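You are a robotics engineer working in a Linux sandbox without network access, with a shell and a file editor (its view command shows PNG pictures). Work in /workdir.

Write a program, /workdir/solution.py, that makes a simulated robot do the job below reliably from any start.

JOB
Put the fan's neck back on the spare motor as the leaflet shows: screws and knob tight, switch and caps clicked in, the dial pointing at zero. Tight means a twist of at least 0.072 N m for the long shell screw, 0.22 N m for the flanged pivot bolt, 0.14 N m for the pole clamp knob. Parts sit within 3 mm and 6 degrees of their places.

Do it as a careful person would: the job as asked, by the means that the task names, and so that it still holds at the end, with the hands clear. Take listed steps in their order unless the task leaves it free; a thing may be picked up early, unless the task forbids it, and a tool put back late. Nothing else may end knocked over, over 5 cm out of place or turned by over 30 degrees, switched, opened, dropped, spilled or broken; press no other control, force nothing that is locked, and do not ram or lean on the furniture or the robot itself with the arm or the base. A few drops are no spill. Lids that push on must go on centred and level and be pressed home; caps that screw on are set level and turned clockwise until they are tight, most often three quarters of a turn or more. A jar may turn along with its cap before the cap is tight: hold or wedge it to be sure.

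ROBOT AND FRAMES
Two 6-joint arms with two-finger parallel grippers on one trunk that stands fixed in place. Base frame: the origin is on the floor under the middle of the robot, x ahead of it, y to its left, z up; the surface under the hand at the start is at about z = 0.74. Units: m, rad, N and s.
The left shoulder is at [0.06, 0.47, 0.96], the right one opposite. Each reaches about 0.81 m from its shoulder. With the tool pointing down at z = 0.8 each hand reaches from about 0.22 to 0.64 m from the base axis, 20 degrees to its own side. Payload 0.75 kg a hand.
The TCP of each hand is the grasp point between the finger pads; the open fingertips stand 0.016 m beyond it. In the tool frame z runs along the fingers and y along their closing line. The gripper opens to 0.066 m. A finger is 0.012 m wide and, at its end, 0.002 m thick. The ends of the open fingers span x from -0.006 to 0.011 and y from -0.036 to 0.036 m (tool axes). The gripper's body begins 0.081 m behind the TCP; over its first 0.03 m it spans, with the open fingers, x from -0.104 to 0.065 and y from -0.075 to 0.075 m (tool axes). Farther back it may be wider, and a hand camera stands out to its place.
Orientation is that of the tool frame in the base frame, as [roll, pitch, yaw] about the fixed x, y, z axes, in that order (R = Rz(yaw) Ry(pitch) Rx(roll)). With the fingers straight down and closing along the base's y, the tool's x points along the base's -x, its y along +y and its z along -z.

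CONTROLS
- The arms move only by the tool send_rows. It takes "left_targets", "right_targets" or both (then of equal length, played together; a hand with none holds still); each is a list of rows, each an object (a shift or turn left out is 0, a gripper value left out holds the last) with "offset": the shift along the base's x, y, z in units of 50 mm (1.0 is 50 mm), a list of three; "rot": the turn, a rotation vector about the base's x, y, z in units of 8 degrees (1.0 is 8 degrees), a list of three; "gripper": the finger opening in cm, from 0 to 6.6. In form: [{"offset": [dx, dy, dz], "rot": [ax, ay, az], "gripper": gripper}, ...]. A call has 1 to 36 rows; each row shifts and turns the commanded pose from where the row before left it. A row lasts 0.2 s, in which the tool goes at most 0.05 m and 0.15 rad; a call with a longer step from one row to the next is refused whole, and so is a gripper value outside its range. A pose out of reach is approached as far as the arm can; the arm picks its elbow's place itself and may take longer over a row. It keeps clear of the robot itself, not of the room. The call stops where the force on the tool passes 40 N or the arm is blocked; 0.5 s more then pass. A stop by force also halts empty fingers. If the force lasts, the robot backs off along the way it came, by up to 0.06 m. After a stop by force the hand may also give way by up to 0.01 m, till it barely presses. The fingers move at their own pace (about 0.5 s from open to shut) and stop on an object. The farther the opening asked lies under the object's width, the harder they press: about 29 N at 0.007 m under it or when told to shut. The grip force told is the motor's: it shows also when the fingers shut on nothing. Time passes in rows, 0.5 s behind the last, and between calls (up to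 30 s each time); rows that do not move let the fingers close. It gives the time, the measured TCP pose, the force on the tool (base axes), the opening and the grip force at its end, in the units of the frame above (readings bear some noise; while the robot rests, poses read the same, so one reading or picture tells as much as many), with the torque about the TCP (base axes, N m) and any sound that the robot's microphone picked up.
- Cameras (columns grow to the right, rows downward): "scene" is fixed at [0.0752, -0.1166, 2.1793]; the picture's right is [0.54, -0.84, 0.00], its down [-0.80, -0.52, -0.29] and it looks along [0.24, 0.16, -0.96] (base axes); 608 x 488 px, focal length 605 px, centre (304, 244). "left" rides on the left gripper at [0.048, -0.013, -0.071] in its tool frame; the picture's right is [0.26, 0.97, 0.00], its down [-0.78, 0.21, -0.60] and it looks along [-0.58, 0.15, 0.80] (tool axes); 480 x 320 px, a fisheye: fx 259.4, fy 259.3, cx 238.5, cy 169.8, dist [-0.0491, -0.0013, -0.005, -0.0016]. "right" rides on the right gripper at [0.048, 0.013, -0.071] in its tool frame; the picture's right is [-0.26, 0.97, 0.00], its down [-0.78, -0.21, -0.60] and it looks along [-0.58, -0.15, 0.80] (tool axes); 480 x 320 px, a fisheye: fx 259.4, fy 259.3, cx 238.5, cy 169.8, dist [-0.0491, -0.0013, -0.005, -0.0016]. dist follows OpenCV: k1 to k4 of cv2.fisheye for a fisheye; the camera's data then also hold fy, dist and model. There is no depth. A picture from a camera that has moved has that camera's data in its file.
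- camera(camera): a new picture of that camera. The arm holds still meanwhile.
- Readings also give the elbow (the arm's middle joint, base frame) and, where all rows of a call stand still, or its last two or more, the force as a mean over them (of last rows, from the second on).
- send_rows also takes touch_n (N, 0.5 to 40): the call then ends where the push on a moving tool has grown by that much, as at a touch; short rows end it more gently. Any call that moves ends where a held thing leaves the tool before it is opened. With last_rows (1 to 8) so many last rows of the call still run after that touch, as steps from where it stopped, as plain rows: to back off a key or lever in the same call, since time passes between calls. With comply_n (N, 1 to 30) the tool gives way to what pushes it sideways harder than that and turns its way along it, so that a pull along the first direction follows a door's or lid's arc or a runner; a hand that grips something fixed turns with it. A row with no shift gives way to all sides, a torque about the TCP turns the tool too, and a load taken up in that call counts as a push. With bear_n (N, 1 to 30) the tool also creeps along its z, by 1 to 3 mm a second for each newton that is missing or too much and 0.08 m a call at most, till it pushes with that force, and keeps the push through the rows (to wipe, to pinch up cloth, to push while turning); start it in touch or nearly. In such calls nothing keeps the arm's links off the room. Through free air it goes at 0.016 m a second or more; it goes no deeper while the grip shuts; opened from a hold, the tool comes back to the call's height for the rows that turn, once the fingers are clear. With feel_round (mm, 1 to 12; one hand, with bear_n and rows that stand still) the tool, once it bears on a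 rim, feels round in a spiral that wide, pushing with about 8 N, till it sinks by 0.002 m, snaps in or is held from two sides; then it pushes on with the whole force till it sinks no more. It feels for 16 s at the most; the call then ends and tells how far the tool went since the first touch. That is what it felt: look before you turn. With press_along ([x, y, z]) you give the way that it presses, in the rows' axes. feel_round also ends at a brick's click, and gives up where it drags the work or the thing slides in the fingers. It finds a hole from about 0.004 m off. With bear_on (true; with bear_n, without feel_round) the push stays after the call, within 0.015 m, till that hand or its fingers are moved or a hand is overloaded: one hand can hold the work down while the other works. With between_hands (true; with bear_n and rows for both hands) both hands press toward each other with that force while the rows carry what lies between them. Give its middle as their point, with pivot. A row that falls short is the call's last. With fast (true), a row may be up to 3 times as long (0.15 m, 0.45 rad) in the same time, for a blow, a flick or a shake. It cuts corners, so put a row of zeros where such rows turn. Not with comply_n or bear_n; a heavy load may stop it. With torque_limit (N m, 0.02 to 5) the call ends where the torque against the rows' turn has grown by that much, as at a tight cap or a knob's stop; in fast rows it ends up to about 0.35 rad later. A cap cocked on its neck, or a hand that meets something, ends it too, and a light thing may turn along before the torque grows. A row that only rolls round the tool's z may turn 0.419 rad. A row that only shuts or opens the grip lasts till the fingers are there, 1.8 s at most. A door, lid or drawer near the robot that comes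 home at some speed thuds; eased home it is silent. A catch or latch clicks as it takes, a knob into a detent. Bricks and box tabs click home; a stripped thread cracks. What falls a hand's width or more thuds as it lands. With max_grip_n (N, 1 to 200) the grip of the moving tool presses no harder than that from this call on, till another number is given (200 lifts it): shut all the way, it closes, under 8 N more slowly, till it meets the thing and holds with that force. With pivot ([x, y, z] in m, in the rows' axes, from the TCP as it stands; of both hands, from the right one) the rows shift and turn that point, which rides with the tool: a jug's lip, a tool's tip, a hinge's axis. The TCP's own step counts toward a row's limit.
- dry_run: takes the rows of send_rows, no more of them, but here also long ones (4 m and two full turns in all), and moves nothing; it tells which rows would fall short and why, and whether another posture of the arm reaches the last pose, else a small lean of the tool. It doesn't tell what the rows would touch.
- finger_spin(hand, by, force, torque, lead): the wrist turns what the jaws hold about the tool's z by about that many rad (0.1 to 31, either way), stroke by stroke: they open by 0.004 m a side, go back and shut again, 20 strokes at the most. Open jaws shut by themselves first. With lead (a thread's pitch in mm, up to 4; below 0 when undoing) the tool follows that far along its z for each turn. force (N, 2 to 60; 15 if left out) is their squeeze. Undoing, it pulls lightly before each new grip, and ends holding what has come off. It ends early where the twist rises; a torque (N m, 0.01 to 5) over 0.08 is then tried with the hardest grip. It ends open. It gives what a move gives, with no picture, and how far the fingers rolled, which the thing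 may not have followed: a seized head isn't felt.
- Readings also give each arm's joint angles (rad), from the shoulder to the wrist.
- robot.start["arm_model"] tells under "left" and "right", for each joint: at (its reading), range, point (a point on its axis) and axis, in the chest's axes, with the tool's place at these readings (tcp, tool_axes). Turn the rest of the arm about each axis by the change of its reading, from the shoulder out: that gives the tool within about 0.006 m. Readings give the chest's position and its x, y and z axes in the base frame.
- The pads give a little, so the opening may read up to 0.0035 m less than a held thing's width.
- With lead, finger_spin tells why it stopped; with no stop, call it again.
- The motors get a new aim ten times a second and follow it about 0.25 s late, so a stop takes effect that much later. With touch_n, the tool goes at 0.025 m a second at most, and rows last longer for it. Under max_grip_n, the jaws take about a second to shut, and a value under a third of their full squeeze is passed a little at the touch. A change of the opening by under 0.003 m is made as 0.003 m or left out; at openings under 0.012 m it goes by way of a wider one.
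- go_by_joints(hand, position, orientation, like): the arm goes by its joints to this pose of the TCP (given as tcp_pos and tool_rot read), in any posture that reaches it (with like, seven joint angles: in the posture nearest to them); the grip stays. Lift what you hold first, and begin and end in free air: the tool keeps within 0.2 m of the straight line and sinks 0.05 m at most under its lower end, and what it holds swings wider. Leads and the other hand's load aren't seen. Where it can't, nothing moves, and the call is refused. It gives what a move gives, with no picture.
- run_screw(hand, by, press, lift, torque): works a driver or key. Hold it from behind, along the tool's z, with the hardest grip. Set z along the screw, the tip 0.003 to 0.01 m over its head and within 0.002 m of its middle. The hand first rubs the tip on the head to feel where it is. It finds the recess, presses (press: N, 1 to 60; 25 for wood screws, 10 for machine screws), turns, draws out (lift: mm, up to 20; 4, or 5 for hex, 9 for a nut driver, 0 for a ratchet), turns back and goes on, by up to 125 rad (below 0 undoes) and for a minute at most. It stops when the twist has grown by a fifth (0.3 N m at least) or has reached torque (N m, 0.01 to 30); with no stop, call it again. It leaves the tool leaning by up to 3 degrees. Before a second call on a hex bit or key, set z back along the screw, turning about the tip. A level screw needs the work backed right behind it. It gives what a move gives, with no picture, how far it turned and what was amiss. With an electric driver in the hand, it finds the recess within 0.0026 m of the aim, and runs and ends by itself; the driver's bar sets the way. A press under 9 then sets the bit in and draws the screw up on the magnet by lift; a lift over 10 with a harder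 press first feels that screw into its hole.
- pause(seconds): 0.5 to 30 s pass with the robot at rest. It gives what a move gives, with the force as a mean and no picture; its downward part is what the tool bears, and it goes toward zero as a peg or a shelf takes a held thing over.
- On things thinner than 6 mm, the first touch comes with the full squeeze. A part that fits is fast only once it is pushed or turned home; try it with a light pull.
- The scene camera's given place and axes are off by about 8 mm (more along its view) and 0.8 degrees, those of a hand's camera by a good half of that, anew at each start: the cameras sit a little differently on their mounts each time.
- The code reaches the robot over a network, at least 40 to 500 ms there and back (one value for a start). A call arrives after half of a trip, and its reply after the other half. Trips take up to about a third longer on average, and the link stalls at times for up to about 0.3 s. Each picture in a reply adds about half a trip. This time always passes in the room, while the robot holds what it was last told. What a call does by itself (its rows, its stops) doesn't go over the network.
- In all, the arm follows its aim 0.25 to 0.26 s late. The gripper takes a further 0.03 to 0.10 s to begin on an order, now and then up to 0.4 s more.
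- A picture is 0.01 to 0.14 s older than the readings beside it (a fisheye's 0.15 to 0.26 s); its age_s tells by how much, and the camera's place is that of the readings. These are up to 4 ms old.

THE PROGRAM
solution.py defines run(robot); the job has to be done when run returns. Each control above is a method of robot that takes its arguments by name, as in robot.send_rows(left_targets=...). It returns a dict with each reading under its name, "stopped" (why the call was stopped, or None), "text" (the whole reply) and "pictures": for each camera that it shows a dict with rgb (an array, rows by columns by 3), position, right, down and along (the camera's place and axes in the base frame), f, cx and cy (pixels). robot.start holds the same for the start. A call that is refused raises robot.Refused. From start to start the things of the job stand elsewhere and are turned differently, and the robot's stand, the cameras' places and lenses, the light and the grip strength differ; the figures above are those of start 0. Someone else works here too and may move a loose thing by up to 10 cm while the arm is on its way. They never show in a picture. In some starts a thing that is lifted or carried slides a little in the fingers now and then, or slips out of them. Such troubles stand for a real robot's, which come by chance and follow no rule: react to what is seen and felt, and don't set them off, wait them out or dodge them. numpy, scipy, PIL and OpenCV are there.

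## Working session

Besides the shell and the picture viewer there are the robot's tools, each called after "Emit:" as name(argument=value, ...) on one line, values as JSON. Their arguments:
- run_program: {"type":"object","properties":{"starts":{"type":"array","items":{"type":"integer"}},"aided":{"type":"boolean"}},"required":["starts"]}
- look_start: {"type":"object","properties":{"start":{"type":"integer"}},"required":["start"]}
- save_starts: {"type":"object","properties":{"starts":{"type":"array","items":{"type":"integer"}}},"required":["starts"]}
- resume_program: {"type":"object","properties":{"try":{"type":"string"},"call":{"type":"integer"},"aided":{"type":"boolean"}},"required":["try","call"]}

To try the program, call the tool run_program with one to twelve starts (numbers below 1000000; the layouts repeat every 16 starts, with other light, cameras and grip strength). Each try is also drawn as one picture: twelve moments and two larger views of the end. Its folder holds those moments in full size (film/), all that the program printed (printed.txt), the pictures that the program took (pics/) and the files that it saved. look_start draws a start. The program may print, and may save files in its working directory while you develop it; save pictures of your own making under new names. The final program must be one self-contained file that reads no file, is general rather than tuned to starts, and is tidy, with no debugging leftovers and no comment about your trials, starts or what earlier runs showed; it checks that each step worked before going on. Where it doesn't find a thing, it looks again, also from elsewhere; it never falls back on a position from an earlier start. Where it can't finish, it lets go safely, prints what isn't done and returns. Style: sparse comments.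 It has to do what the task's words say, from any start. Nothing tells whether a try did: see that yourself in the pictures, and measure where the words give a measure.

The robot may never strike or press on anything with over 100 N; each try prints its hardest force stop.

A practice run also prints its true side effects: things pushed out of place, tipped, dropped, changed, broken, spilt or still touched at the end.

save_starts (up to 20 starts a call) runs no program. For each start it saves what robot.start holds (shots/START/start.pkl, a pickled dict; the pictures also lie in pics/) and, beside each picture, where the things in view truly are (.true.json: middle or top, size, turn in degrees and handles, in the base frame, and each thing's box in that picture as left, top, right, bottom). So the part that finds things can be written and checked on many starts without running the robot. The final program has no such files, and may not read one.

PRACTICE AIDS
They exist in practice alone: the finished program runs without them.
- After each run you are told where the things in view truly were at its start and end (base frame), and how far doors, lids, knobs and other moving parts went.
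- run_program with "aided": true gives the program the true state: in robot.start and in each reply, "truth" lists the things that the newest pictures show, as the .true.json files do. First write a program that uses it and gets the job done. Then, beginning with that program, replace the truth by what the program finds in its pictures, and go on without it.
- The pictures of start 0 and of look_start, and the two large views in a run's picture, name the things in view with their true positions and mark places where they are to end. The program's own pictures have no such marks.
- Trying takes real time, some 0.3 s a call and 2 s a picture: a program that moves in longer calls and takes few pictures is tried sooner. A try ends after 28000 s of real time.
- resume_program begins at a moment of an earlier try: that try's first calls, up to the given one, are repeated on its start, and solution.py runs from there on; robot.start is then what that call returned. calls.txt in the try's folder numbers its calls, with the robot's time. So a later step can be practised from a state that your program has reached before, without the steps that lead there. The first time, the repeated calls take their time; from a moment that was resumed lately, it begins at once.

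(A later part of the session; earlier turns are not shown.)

View /workdir/v/sc1.png

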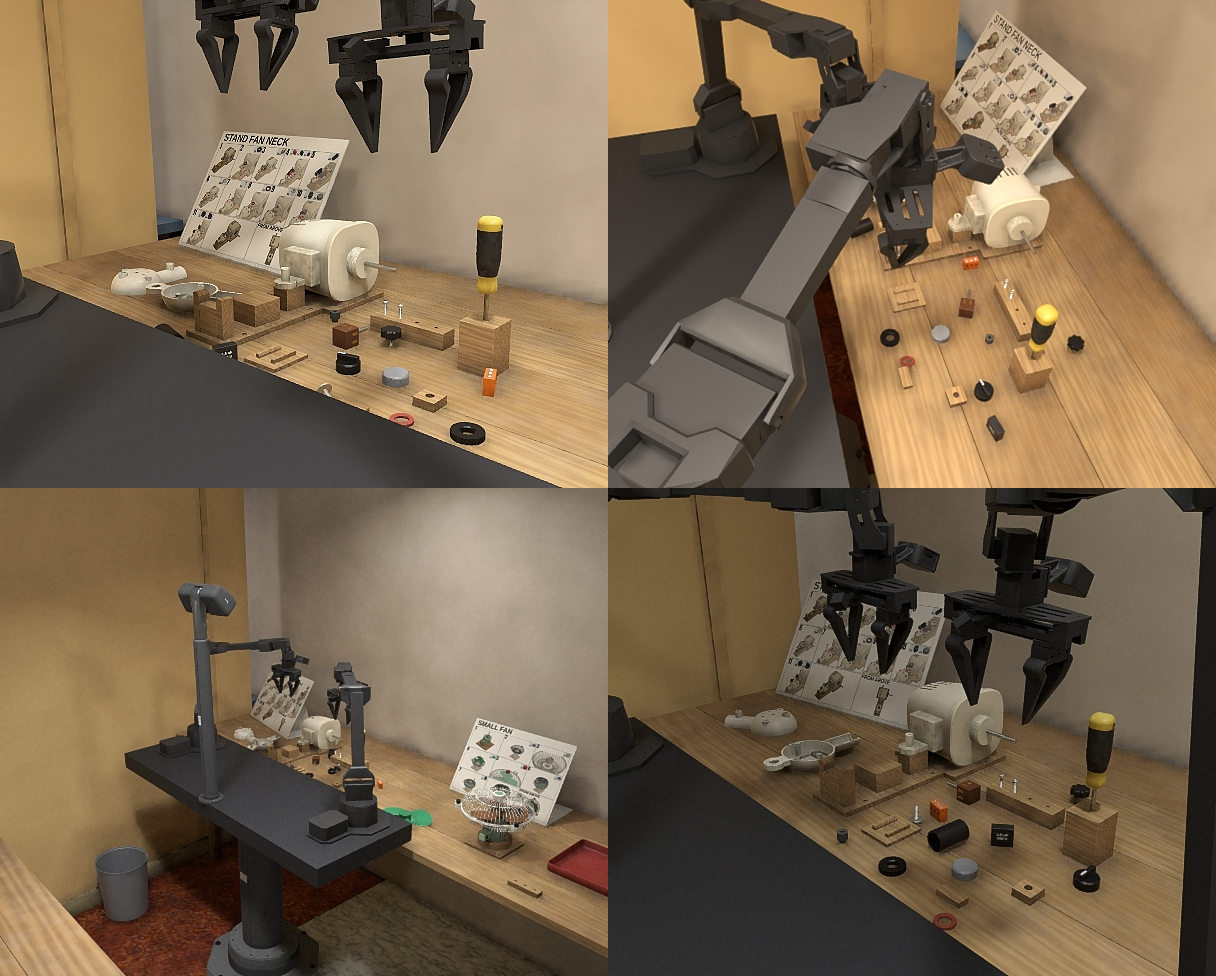

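Emit:
look_start(start=1)

```text
clock: 0.0
left_tcp_pos: [0.2667, 0.1121, 1.0814]
left_tool_rot: [3.128, -0.009, 3.14]
left_contact_force: [0.8, -0.3, 0.1]
left_ft_torque: [0.01, 0.04, -0.01]
left_width: 0.066
left_finger_force: 0.1
left_joint angles: [1.047, 0.204, 0.0, 1.236, 0.0, 1.719, 1.044]
left_elbow: [0.1198, 0.3671, 1.2419]
right_tcp_pos: [0.3161, -0.1566, 1.0688]
right_tool_rot: [-3.129, -0.013, -3.138]
right_contact_force: [-0.1, 0.4, 0.0]
right_ft_torque: [0.04, 0.04, -0.02]
right_width: 0.066
right_finger_force: 0.1
right_joint angles: [0.885, 0.169, 0.0, 1.326, 0.002, 1.663, 0.881]
right_elbow: [0.129, -0.3859, 1.246]
chest position: [-0.0002, 0.0002, 0.96]
chest axes: [[1.0, 0.0, 0.0], [0.0, 1.0, 0.0], [0.0, 0.0, 1.0]]
pictures: runs/002_start1/pics/000_scene.png, runs/002_start1/pics/000_right.png, runs/002_start1/pics/000_left.png
```

View /workdir/runs/002_start1/pics/000_scene.png

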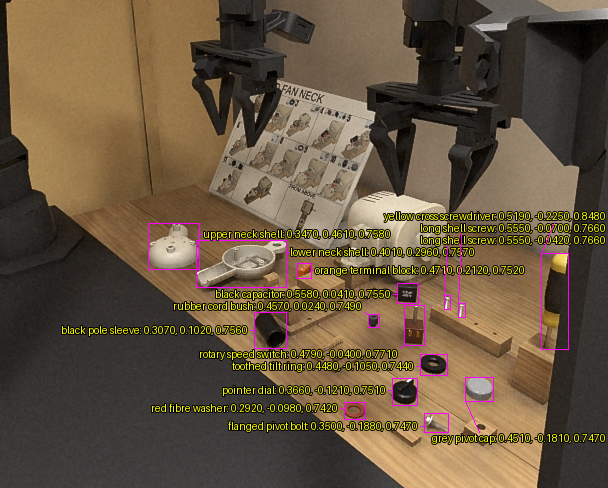

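```bash
cd /workdir; ls -R runs; python3 -c "
import pickle,cv2,numpy as np
ims=[]
for s in range(16):
    d=pickle.load(open(f'shots/{s}/start.pkl','rb'))
    ims.append(np.hstack([d['pictures'][c]['rgb'][::-1,::-1,::-1] for c in ('left','right')]))
for j in range(2):
    a=ims[8*j:8*j+8]
    cv2.imwrite(f'v/h{j}.png',np.hstack([np.vstack(a[:4]),np.vstack(a[4:])]))
# leaflet corners
def ray(p,u,v):
    return p['position'], p['along']+p['right']*(u-p['cx'])/p['f']+p['down']*(v-p['cy'])/p['f']
p0=pickle.load(open('shots/0/start.pkl','rb'))['pictures']['scene']
p1=pickle.load(open('shots/1/start.pkl','rb'))['pictures']['scene']
for uv in [(146,88),(291,143)]:
    o,d=ray(p0,*uv); print(o+d*(0.74-o[2])/d[2])
def tri(rs):
    A=sum(np.eye(3)-np.outer(d,d)/(d@d) for o,d in rs); b=sum((np.eye(3)-np.outer(d,d)/(d@d))@o for o,d in rs); return np.linalg.solve(A,b)
print(tri([ray(p0,314,35),ray(p1,383,103)]))
"
```

```text
runs:
002_start1

runs/002_start1:
pics

runs/002_start1/pics:
000_left.json
000_left.png
000_right.json
000_right.png
000_scene.json
000_scene.png
[0.57765629 0.71675217 0.74      ]
[0.65400052 0.29921558 0.74      ]
[0.80319901 0.3315051  0.99735289]
```

View /workdir/v/h0.png

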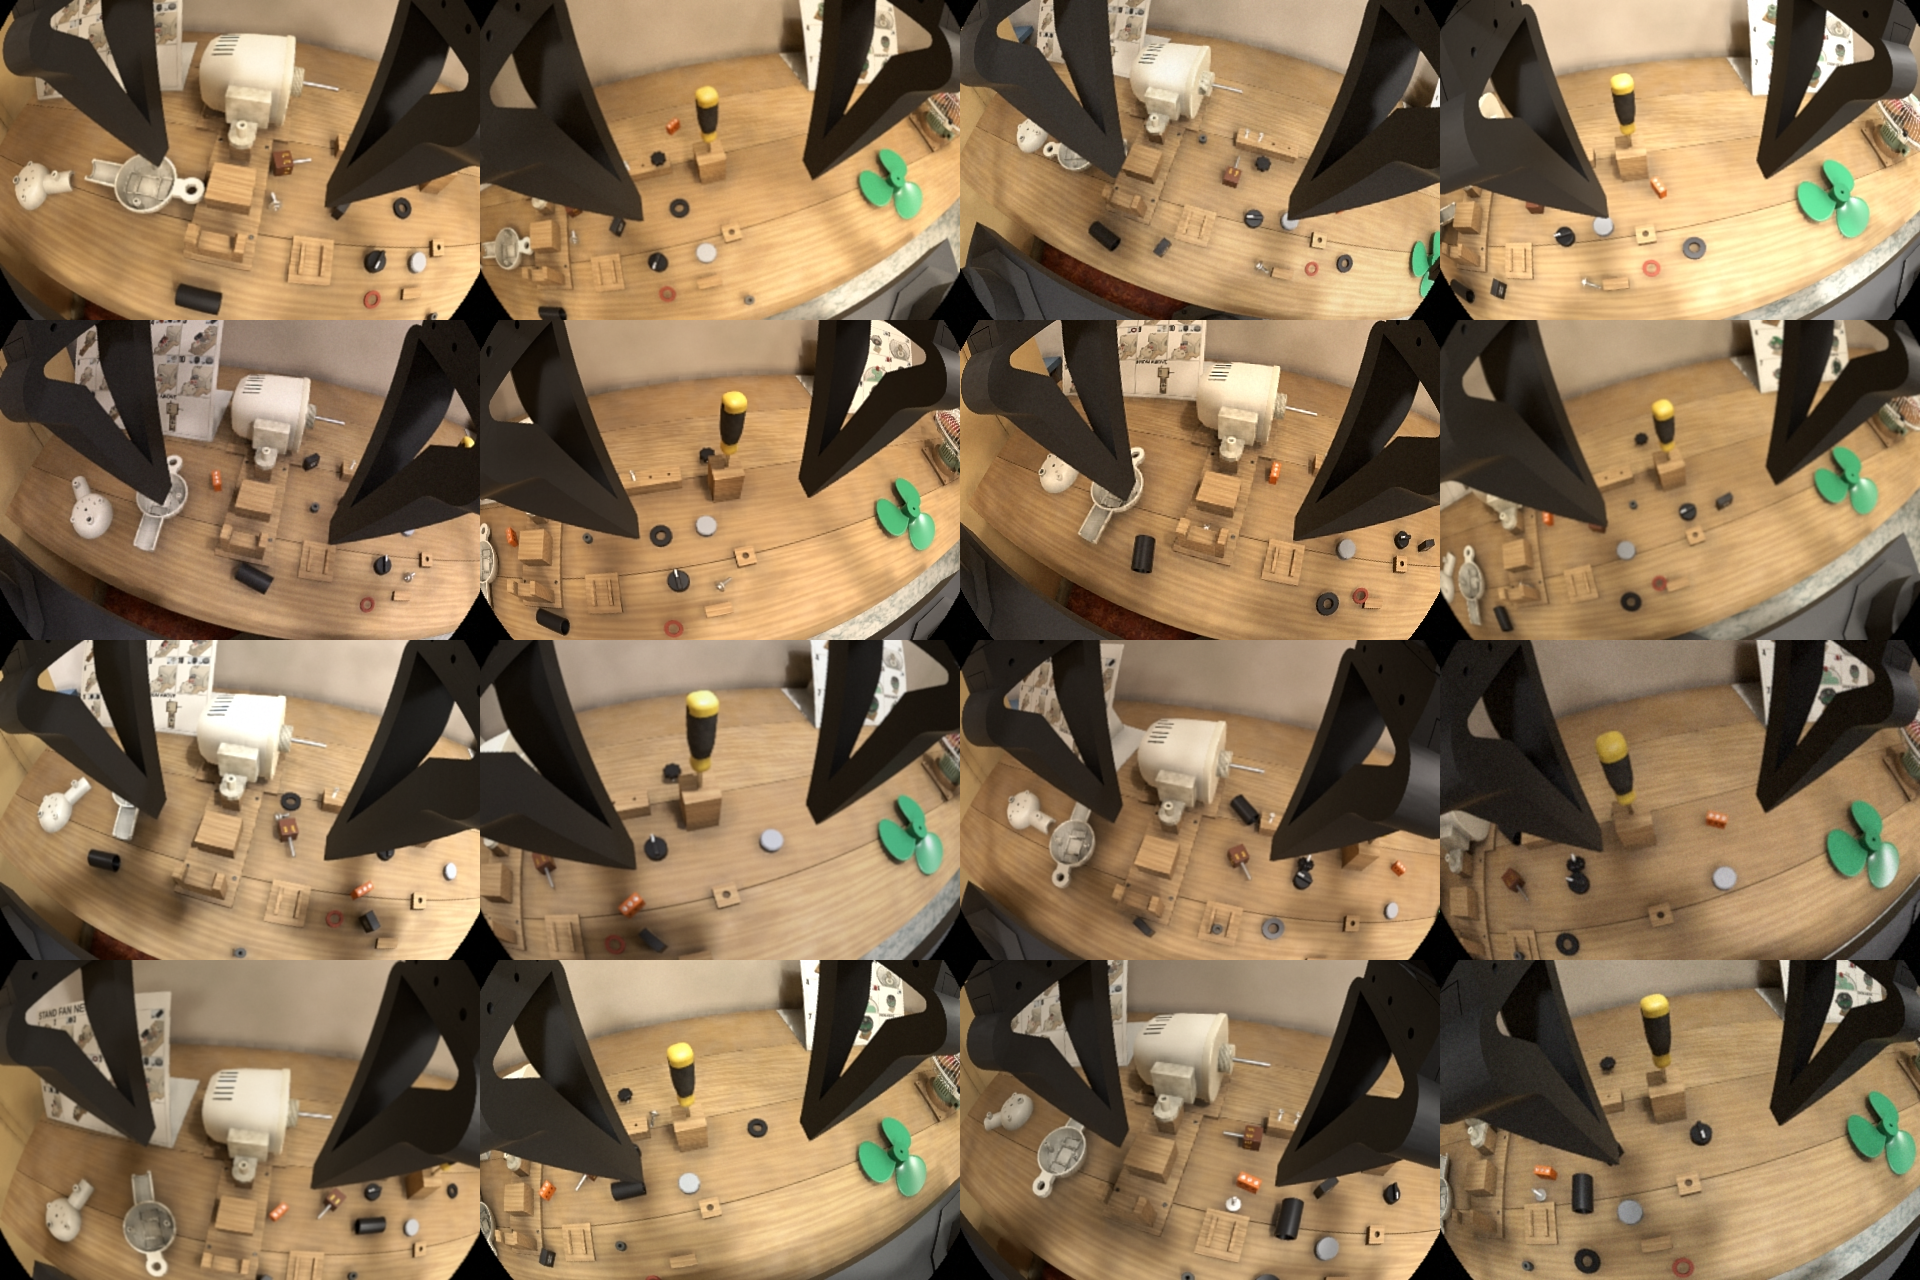

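```bash
cd /workdir; mkdir -p dev; cat > dev/base0.py <<'EOF'
import numpy as np, cv2, pickle, time, os
from scipy.spatial.transform import Rotation as Rot
LOG=[]
def unit(v): v=np.asarray(v,float); return v/np.linalg.norm(v)
def rv(v): return Rot.from_rotvec(v).as_matrix()
def Rz(d): return rv([0,0,np.radians(d)])
def Ry(d): return rv([0,np.radians(d),0])
def Rx(d): return rv([np.radians(d),0,0])
DOWN=np.diag([-1.,1,-1])
class B:
    def __init__(s,robot):
        s.r=robot; s.last=robot.start; LOG.append(('start',{},robot.start))
        s.cmd={h:s.pose(h) for h in ('left','right')}
    def pose(s,h):
        return np.array(s.last[h+'_tcp_pos']),Rot.from_euler('xyz',s.last[h+'_tool_rot']).as_matrix()
    def call(s,name,**k):
        r=getattr(s.r,name)(**k); LOG.append((name,dict(k,cmd=dict(s.cmd)),r))
        if 'left_tcp_pos' in r: s.last=r
        return r
    def rows(s,h,p,R,g=None,step=0.045,turn=0.14,hold=0):
        p0,R0=s.cmd[h]; d=np.asarray(p)-p0; w=Rot.from_matrix(R@R0.T).as_rotvec()
        n=max(1,int(np.ceil(max(np.linalg.norm(d)/step,np.linalg.norm(w)/turn))))
        row={'offset':list(d/n/0.05),'rot':list(np.degrees(w)/n/8)}
        if g is not None: row['gripper']=g
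        return [row]*n+[{'offset':[0,0,0]}]*hold
    def move(s,h,p,R,g=None,step=0.045,turn=0.14,hold=0,**k):
        rows=s.rows(h,p,R,g,step,turn,hold); s.cmd[h]=(np.array(p,float),R)
        while rows:
            r=s.call('send_rows',**{h+'_targets':rows[:36]},**k); rows=rows[36:]
            if r['stopped']: print('STOP',r['stopped']); break
        pm,Rm=s.pose(h)
        print(h,'t',r['clock'],'to',np.round(p,4),'err mm',np.round((pm-p)*1000,1),'deg',np.round(np.degrees(Rot.from_matrix(Rm@R.T).as_rotvec()),2),'F',r[h+'_contact_force'],'w',r[h+'_width'],list(r['pictures']))
        return r
    def pic(s,h): return s.call('camera',camera=h)
def run(robot):
    try: main(B(robot))
    finally: pickle.dump(LOG,open('log.pkl','wb'))
EOF
cat > dev/e1.py <<'EOF'
def main(b):
    print(os.getcwd(), [a for a in dir(b.r) if not a.startswith('_')])
    print(b.last.get('truth'))
    O=np.array([0.654,0.299,0.74]); u=unit([-0.18,0.984,0]); v=unit([0.49,0.09,0.866]); n=unit(np.cross(v,u)); print(n)
    R=Rz(5)@Ry(-35)@DOWN
    cam=np.array([0.048,-0.013,-0.071])
    first=True
    for vv,us in ((0.24,(0.04,0.12,0.2,0.28,0.36)),(0.15,(0.36,0.28,0.2,0.12,0.04)),(0.07,(0.08,0.22,0.36))):
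        for uu in us:
            c=O+u*uu+v*(vv-0.025)+n*0.135
            r=b.move('left',c-R@cam,R)
            if first: print(r['text'])
            r=b.pic('left')
            if first: print(r['text'],r.keys())
            first=False
    b.move('left',[0.35,0.3,1.0],DOWN)
    print(b.pic('left').get('truth'))
EOF
cat dev/base0.py dev/e1.py > solution.py
```

```text
(no output)
```

Emit:
run_program(starts=[0], aided=true)

```text
start 0: the program ran to its end; ended at 21 s after 28 calls; force stops 0; side effects: none; picture: runs/003_start0/film.png
truly, at the start (base frame, m): toothed tilt ring middle [0.458, -0.153, 0.744], turned -11.0 degrees; lower neck shell middle [0.422, 0.265, 0.757], turned -178.0 degrees; black capacitor middle [0.443, -0.033, 0.755], turned 148.0 degrees; orange terminal block middle [0.651, -0.176, 0.752], turned 129.0 degrees; black pole sleeve middle [0.282, 0.139, 0.756], turned 0.0 degrees; upper neck shell middle [0.369, 0.482, 0.758], turned 23.0 degrees; red fibre washer middle [0.306, -0.096, 0.742], turned -71.0 degrees; rotary speed switch middle [0.507, 0.049, 0.754], turned -71.0 degrees; flanged pivot bolt middle [0.441, 0.069, 0.747], turned 49.0 degrees; grey pivot cap middle [0.361, -0.178, 0.747], turned -90.0 degrees; pointer dial middle [0.364, -0.094, 0.751], turned -29.0 degrees; rubber cord bush middle [0.26, -0.222, 0.749], turned -77.0 degrees; pole clamp knob middle [0.555, -0.134, 0.769], turned -90.0 degrees; yellow cross screwdriver middle [0.519, -0.225, 0.848], turned 83.0 degrees
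truly, at the end (base frame, m): toothed tilt ring middle [0.458, -0.153, 0.744], turned -11.0 degrees; lower neck shell middle [0.422, 0.265, 0.757], turned -178.0 degrees; black capacitor middle [0.443, -0.033, 0.755], turned 148.0 degrees; orange terminal block middle [0.651, -0.176, 0.752], turned 129.0 degrees; black pole sleeve middle [0.282, 0.139, 0.756], turned 0.0 degrees; upper neck shell middle [0.369, 0.482, 0.758], turned 23.0 degrees; red fibre washer middle [0.306, -0.096, 0.742], turned -71.0 degrees; rotary speed switch middle [0.507, 0.049, 0.754], turned -71.0 degrees; flanged pivot bolt middle [0.441, 0.069, 0.747], turned 49.0 degrees; grey pivot cap middle [0.361, -0.178, 0.747], turned -90.0 degrees; pointer dial middle [0.364, -0.094, 0.751], turned -29.0 degrees; rubber cord bush middle [0.26, -0.222, 0.749], turned -77.0 degrees; pole clamp knob middle [0.555, -0.134, 0.769], turned -90.0 degrees; yellow cross screwdriver middle [0.519, -0.225, 0.848], turned 83.0 degrees; leaflet middle [0.703, 0.499, 0.873], turned -81.0 degrees
66 []
left t 17.4 to [0.5748 0.656  0.8157] err mm [-6.8 -1.8  0.9] deg [-1.08  0.18 -0.26] F [-9.2, -5.3, 4.8] w 0.066 []
left t 20.4 to [0.35 0.3  1.  ] err mm [-1.9  1.7 -1.5] deg [-0.26  0.12 -0.21] F [-2.8, 0.8, -5.3] w 0.066 []
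[{'name': 'toothed tilt ring', 'centre': [0.458, -0.153, 0.744], 'size': [0.037, 0.037, 0.008], 'yaw': -11.0, 'tilt': 0, 'foot_top_z': [0.74, 0.748]}, {'name': 'lower neck shell', 'centre': [0.422, 0.265, 0.757], 'size': [0.096, 0.196, 0.034], 'yaw': -178.0, 'tilt': 0, 'foot_top_z': [0.74, 0.774]}, {'name': 'black capacitor', 'centre': [0.443, -0.033, 0.755], 'size': [0.032, 0.014, 0.03], 'yaw': 148.0, 'tilt': 0, 'foot_top_z': [0.74, 0.77]}, {'name': 'orange terminal block', 'centre': [0.651, -0.176, 0.752], 'size': [0.032, 0.014, 0.024], 'yaw': 129.0, 'tilt': 0, 'foot_top_z': [0.74, 0.764]}, {'name': 'black pole sleeve', 'centre': [0.282, 0.139, 0.756], 'size': [0.032, 0.053, 0.032], 'yaw': 0.0, 'tilt': 0, 'foot_top_z': [0.74, 0.772]}, {'name': 'upper neck shell', 'centre': [0.369, 0.482, 0.758], 'size': [0.096, 0.156, 0.036], 'yaw': 23.0, 'tilt': 0, 'foot_top_z': [0.74, 0.777]}, {'name': 'red fibre washer', 'centre': [0.306, -0.096, 0.742], 'size': [0.027, 0.027, 0.004], 'yaw': -71.0, 'tilt': 0, 'foot_top_z': [0.74, 0.744]}, {'name': 'rotary speed switch', 'centre': [0.507, 0.049, 0.754], 'size': [0.028, 0.028, 0.062], 'yaw': -71.0, 'tilt': 90, 'foot_top_z': [0.74, 0.768]}, {'name': 'flanged pivot bolt', 'centre': [0.441, 0.069, 0.747], 'size': [0.021, 0.021, 0.03], 'yaw': 49.0, 'tilt': 71, 'foot_top_z': [0.73, 0.763]}, {'name': 'grey pivot cap', 'centre': [0.361, -0.178, 0.747], 'size': [0.035, 0.035, 0.014], 'yaw': -90.0, 'tilt': 0, 'foot_top_z': [0.74, 0.754]}, {'name': 'pointer dial', 'centre': [0.364, -0.094, 0.751], 'size': [0.034, 0.034, 0.023], 'yaw': -29.0, 'tilt': 0, 'foot_top_z': [0.74, 0.763]}, {'name': 'rubber cord bush', 'centre': [0.26, -0.222, 0.749], 'size': [0.015, 0.016, 0.018], 'yaw': -77.0, 'tilt': 0, 'foot_top_z': [0.74, 0.758]}, {'name': 'pole clamp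 knob', 'centre': [0.555, -0.134, 0.769], 'size': [0.032, 0.032, 0.027], 'yaw': -90.0, 'tilt': 0, 'foot_top_z': [0.756, 0.783]}, {'name': 'yellow cross screwdriver', 'centre': [0.519, -0.225, 0.848], 'size': [0.204, 0.034, 0.031], 'yaw': 83.0, 'tilt': 86, 'foot_top_z': [0.745, 0.951], 'handles': [[0.519, -0.229, 0.904]]}, {'name': 'leaflet', 'centre': [0.703, 0.499, 0.873], 'size': [0.42, 0.193, 0.265], 'yaw': -81.0, 'tilt': 0, 'foot_top_z': [0.74, 1.005]}]
```

```bash
cd /workdir; ls -R runs/003_start0 | head -70; cut -c1-600 runs/003_start0/printed.txt; cat runs/003_start0/calls.txt | cut -c1-200 | head
```

```text
runs/003_start0:
calls.txt
film
film.png
log.pkl
pics
printed.txt
solution.py

runs/003_start0/film:
00_0s.png
01_0s.png
02_5s.png
03_5s.png
04_5s.png
05_11s.png
06_11s.png
07_16s.png
08_16s.png
09_16s.png
10_21s.png
11_21s.png

runs/003_start0/pics:
000_left.json
000_left.png
000_right.json
000_right.png
000_scene.json
000_scene.png
002_left.json
002_left.png
004_left.json
004_left.png
007_left.json
007_left.png
009_left.json
009_left.png
011_left.json
011_left.png
013_left.json
013_left.png
015_left.json
015_left.png
018_left.json
018_left.png
020_left.json
020_left.png
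022_left.json
022_left.png
024_left.json
024_left.png
026_left.json
026_left.png
029_left.json
029_left.png
031_left.json
031_left.png
/workdir/runs/003_start0 ['Refused', 'start']
[{'name': 'toothed tilt ring', 'centre': [0.458, -0.153, 0.744], 'size': [0.037, 0.037, 0.008], 'yaw': -11.0, 'tilt': 0, 'foot_top_z': [0.74, 0.748]}, {'name': 'lower neck shell', 'centre': [0.422, 0.265, 0.757], 'size': [0.096, 0.196, 0.034], 'yaw': -178.0, 'tilt': 0, 'foot_top_z': [0.74, 0.774]}, {'name': 'black capacitor', 'centre': [0.443, -0.033, 0.755], 'size': [0.032, 0.014, 0.03], 'yaw': 148.0, 'tilt': 0, 'foot_top_z': [0.74, 0.77]}, {'name': 'orange terminal block', 'centre': [0.651, -0.176, 0.752], 'size': [0.032, 0.014, 0.024], 'yaw': 129.0, 'tilt': 0, 'foot_top_z': [0.74, 0.764]}, 
[-0.8526512  -0.15597278  0.49865662]
left t 2.8 to [0.7157 0.3566 0.9631] err mm [-4.7  2.8 -1.7] deg [-0.44  0.87 -0.06] F [-19.2, 5.5, -1.9] w 0.066 []
clock: 2.8
left_tcp_pos: [0.711, 0.3594, 0.9614]
left_tool_rot: [-3.134, 0.595, -3.051]
left_contact_force: [-19.2, 5.5, -1.9]
left_ft_torque: [0.1, 0.19, 0.05]
left_width: 0.066
left_finger_force: 0.1
left_joint angles: [0.218, 0.777, 0.0, 0.813, -0.197, 0.988, 0.367]
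left_elbow: [0.307, 0.415, 1.1319]
right_tcp_pos: [0.2984, -0.1896, 1.1067]
right_tool_rot: [-3.132, -0.007, -3.138]
right_contact_force: [0.2, 0.0, 0.1]
right_ft_torque: [-0.15, -0.01, -0.06]
right_width: 0.066
right_finger_force: 0.0
right_joint angles: [0.867, 0.051, 0.0, 1.353, 0.0, 1.751, 0.862]
right_elbow: [0.1081, -0.413, 1.2569]
left joints allow a turn about the tool's z of: [3.316, -2.618]
chest position: [0.0001, -0.0001, 0.96]
chest axes: [[1.0, 0.0, 0.0], [0.0, 1.0, 0.0], [0.0, 0.0, 1.0]]
taken dict_keys(['stopped', 'text', 'taken', 'truth', 'pictures'])
left t 3.9 to [0.7014 0.4353 0.9631] err mm [ -2.2   5.  -18. ] deg [-0.48  1.85  0.27] F [22.9, -1.6, 0.7] w 0.066 []
left t 5.1 to [0.687  0.514  0.9631] err mm [ -1.8   4.5 -18.3] deg [-0.82  1.82  0.16] F [22.0, 2.1, -0.6] w 0.066 []
left t 6.2 to [0.6726 0.5927 0.9631] err mm [ -2.    4.2 -17.1] deg [-1.11  1.38  0.16] F [15.9, 4.4, -3.3] w 0.066 []
left t 7.4 to [0.6582 0.6714 0.9631] err mm [-5.4  0.7 -2.2] deg [-1.12  0.52  0.03] F [-16.8, -6.4, -2.3] w 0.066 []
left t 8.7 to [0.614  0.6633 0.885 ] err mm [ -3.5  -4.1 -13.9] deg [-1.7   1.62 -0.74] F [16.1, 6.9, -5.0] w 0.066 []
left t 9.8 to [0.6284 0.5846 0.885 ] err mm [ -4.1  -6.5 -12.2] deg [-1.63  1.46 -0.94] F [15.7, 3.8, -4.7] w 0.066 []
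left t 11.0 to [0.6428 0.5059 0.885 ] err mm [-5.7 -4.3 -9.6] deg [-1.2   1.38 -0.71] F [-3.5, -0.7, -4.0] w 0.066 []
left t 12.1 to [0.6572 0.4272 0.885 ] err mm [-5.8 -4.9 -0.1] deg [-0.95  0.31 -0.85] F [-13.6, 1.8, 0.2] w 0.066 []
left t 13.2 to [0.6716 0.3485 0.885 ] err mm [-5.7 -4.  -2.3] deg [-0.77  0.44 -0.89] F [-14.8, 3.6, 0.6] w 0.066 []
left t 14.3 to [0.6252 0.3806 0.8157] err mm [ -4.3  -2.1 -14.5] deg [-0.46  1.68 -0.08] F [14.3, -3.7, -8.1] w 0.066 []
left t 15.9 to [0.6    0.5183 0.8157] err mm [-5.1 -0.  -9.2] deg [-0.77  1.42 -0.53] F [12.8, 1.2, -6.5] w 0.066 []
left t 17.4 to [0.5748 0.656  0.8157] err mm [-6.8 -1.8  0.9] deg [-1.08  0.18 -0.26] F [-9.2, -5.3, 4.8] w 0.066 []
left t 20.4 to [0.35 0.3  1.  ] err mm [-1.9  1.7 -1.5] deg [-0.26  0.12 -0.21] F [-2.8, 0.8, -5.3] w 0.066 []
[{'name': 'toothed tilt ring', 'centre': [0.458, -0.153, 0.744], 'size': [0.037, 0.037, 0.008], 'yaw': -11.0, 'tilt': 0, 'foot_top_z': [0.74, 0.748]}, {'name': 'lower neck shell', 'centre': [0.422, 0.265, 0.757], 'size': [0.096, 0.196, 0.034], 'yaw': -178.0, 'tilt': 0, 'foot_top_z': [0.74, 0.774]}, {'name': 'black capacitor', 'centre': [0.443, -0.033, 0.755], 'size': [0.032, 0.014, 0.03], 'yaw': 148.0, 'tilt': 0, 'foot_top_z': [0.74, 0.77]}, {'name': 'orange terminal block', 'centre': [0.651, -0.176, 0.752], 'size': [0.032, 0.014, 0.024], 'yaw': 129.0, 'tilt': 0, 'foot_top_z': [0.74, 0.764]}, 
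1 2.8 s send_rows
2 2.9 s camera
3 3.9 s send_rows
4 4.0 s camera
5 5.1 s send_rows
6 5.2 s camera
7 6.2 s send_rows
8 6.3 s camera
9 7.4 s send_rows
10 7.5 s camera
```

View /workdir/runs/003_start0/film.png

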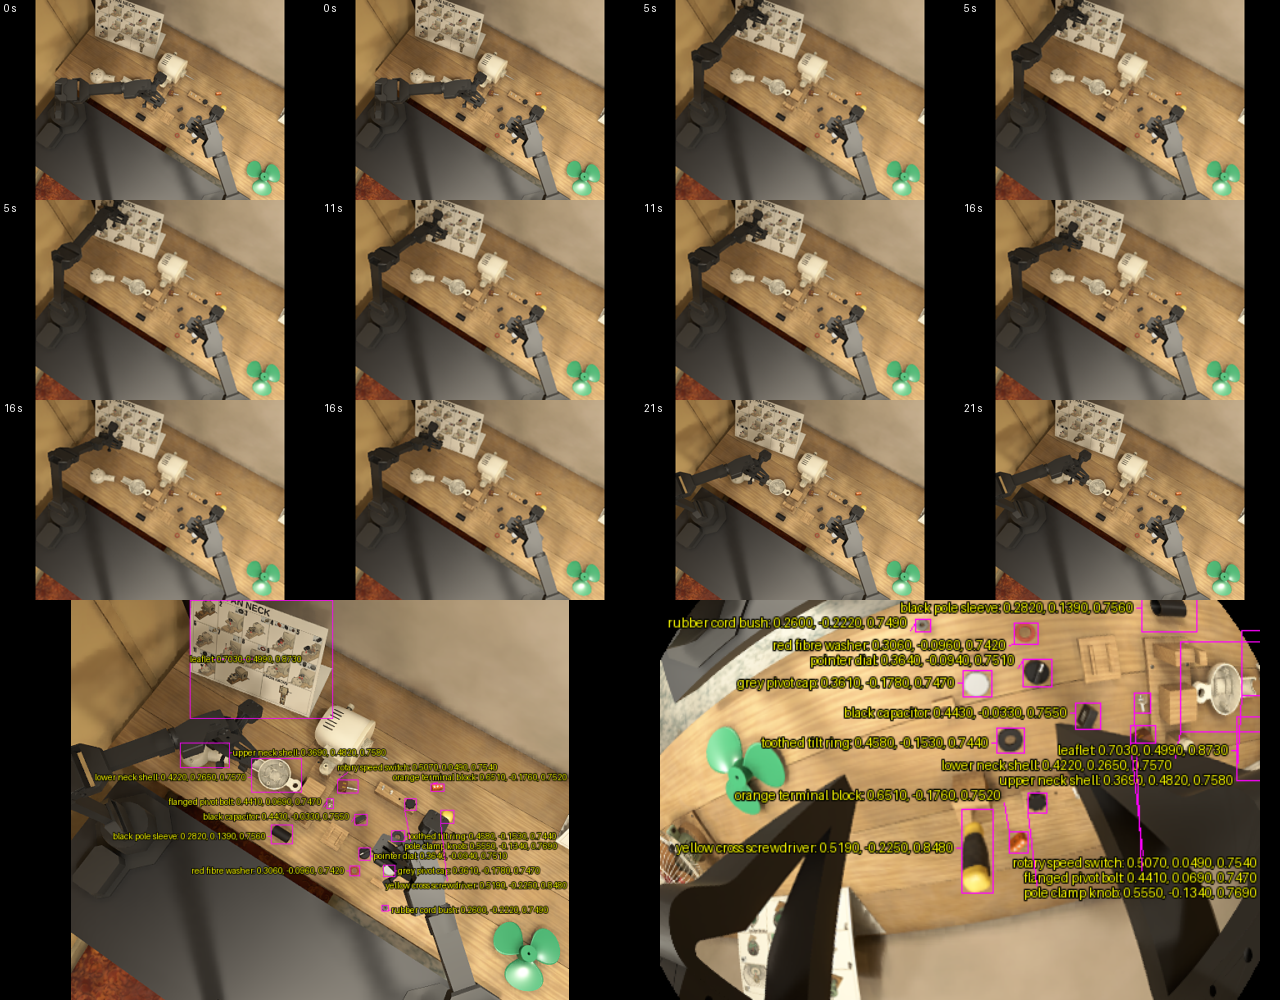

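```bash
cd /workdir; cat > dev/tl.py <<'EOF'
import pickle,cv2,numpy as np,glob,sys
def load(n):
    d=glob.glob(f'/workdir/runs/{int(n):03d}_*')[0]
    return pickle.load(open(d+'/log.pkl','rb'))
def pics(L):
    return [(h,p) for n,k,r in L[1:] for h,p in r.get('pictures',{}).items()]
def undist(p,f=500,W=800,H=600,pitch=0,yaw=0):
    from scipy.spatial.transform import Rotation as Rot
    u,v=np.meshgrid(np.arange(W)-W/2,np.arange(H)-H/2)
    d=np.stack([-u,-v,np.full_like(u,f)],-1)@Rot.from_euler('xy',[pitch,yaw],degrees=True).as_matrix().T
    r=np.hypot(d[...,0],d[...,1])+1e-9; th=np.arctan2(r,d[...,2]); k=p['dist']
    td=th*(1+k[0]*th**2+k[1]*th**4+k[2]*th**6+k[3]*th**8)
    return cv2.remap(np.ascontiguousarray(p['rgb'][:,:,::-1]),(p['cx']+p['f']*td*d[...,0]/r).astype('f4'),(p['cy']+p['fy']*td*d[...,1]/r).astype('f4'),cv2.INTER_CUBIC)
def grid(ims,n):
    ims=list(ims)
    while len(ims)%n: ims.append(ims[0]*0)
    return np.vstack([np.hstack(ims[i:i+n]) for i in range(0,len(ims),n)])
EOF
cd dev; python3 -c "
from tl import *
P=pics(load(3))
I=[undist(p,800,800,640) for h,p in P]
cv2.imwrite('../v/a.png',grid(I[:4],2));cv2.imwrite('../v/b.png',grid(I[4:8],2));cv2.imwrite('../v/c.png',grid(I[8:13],2))
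"
```

```text
(no output)
```

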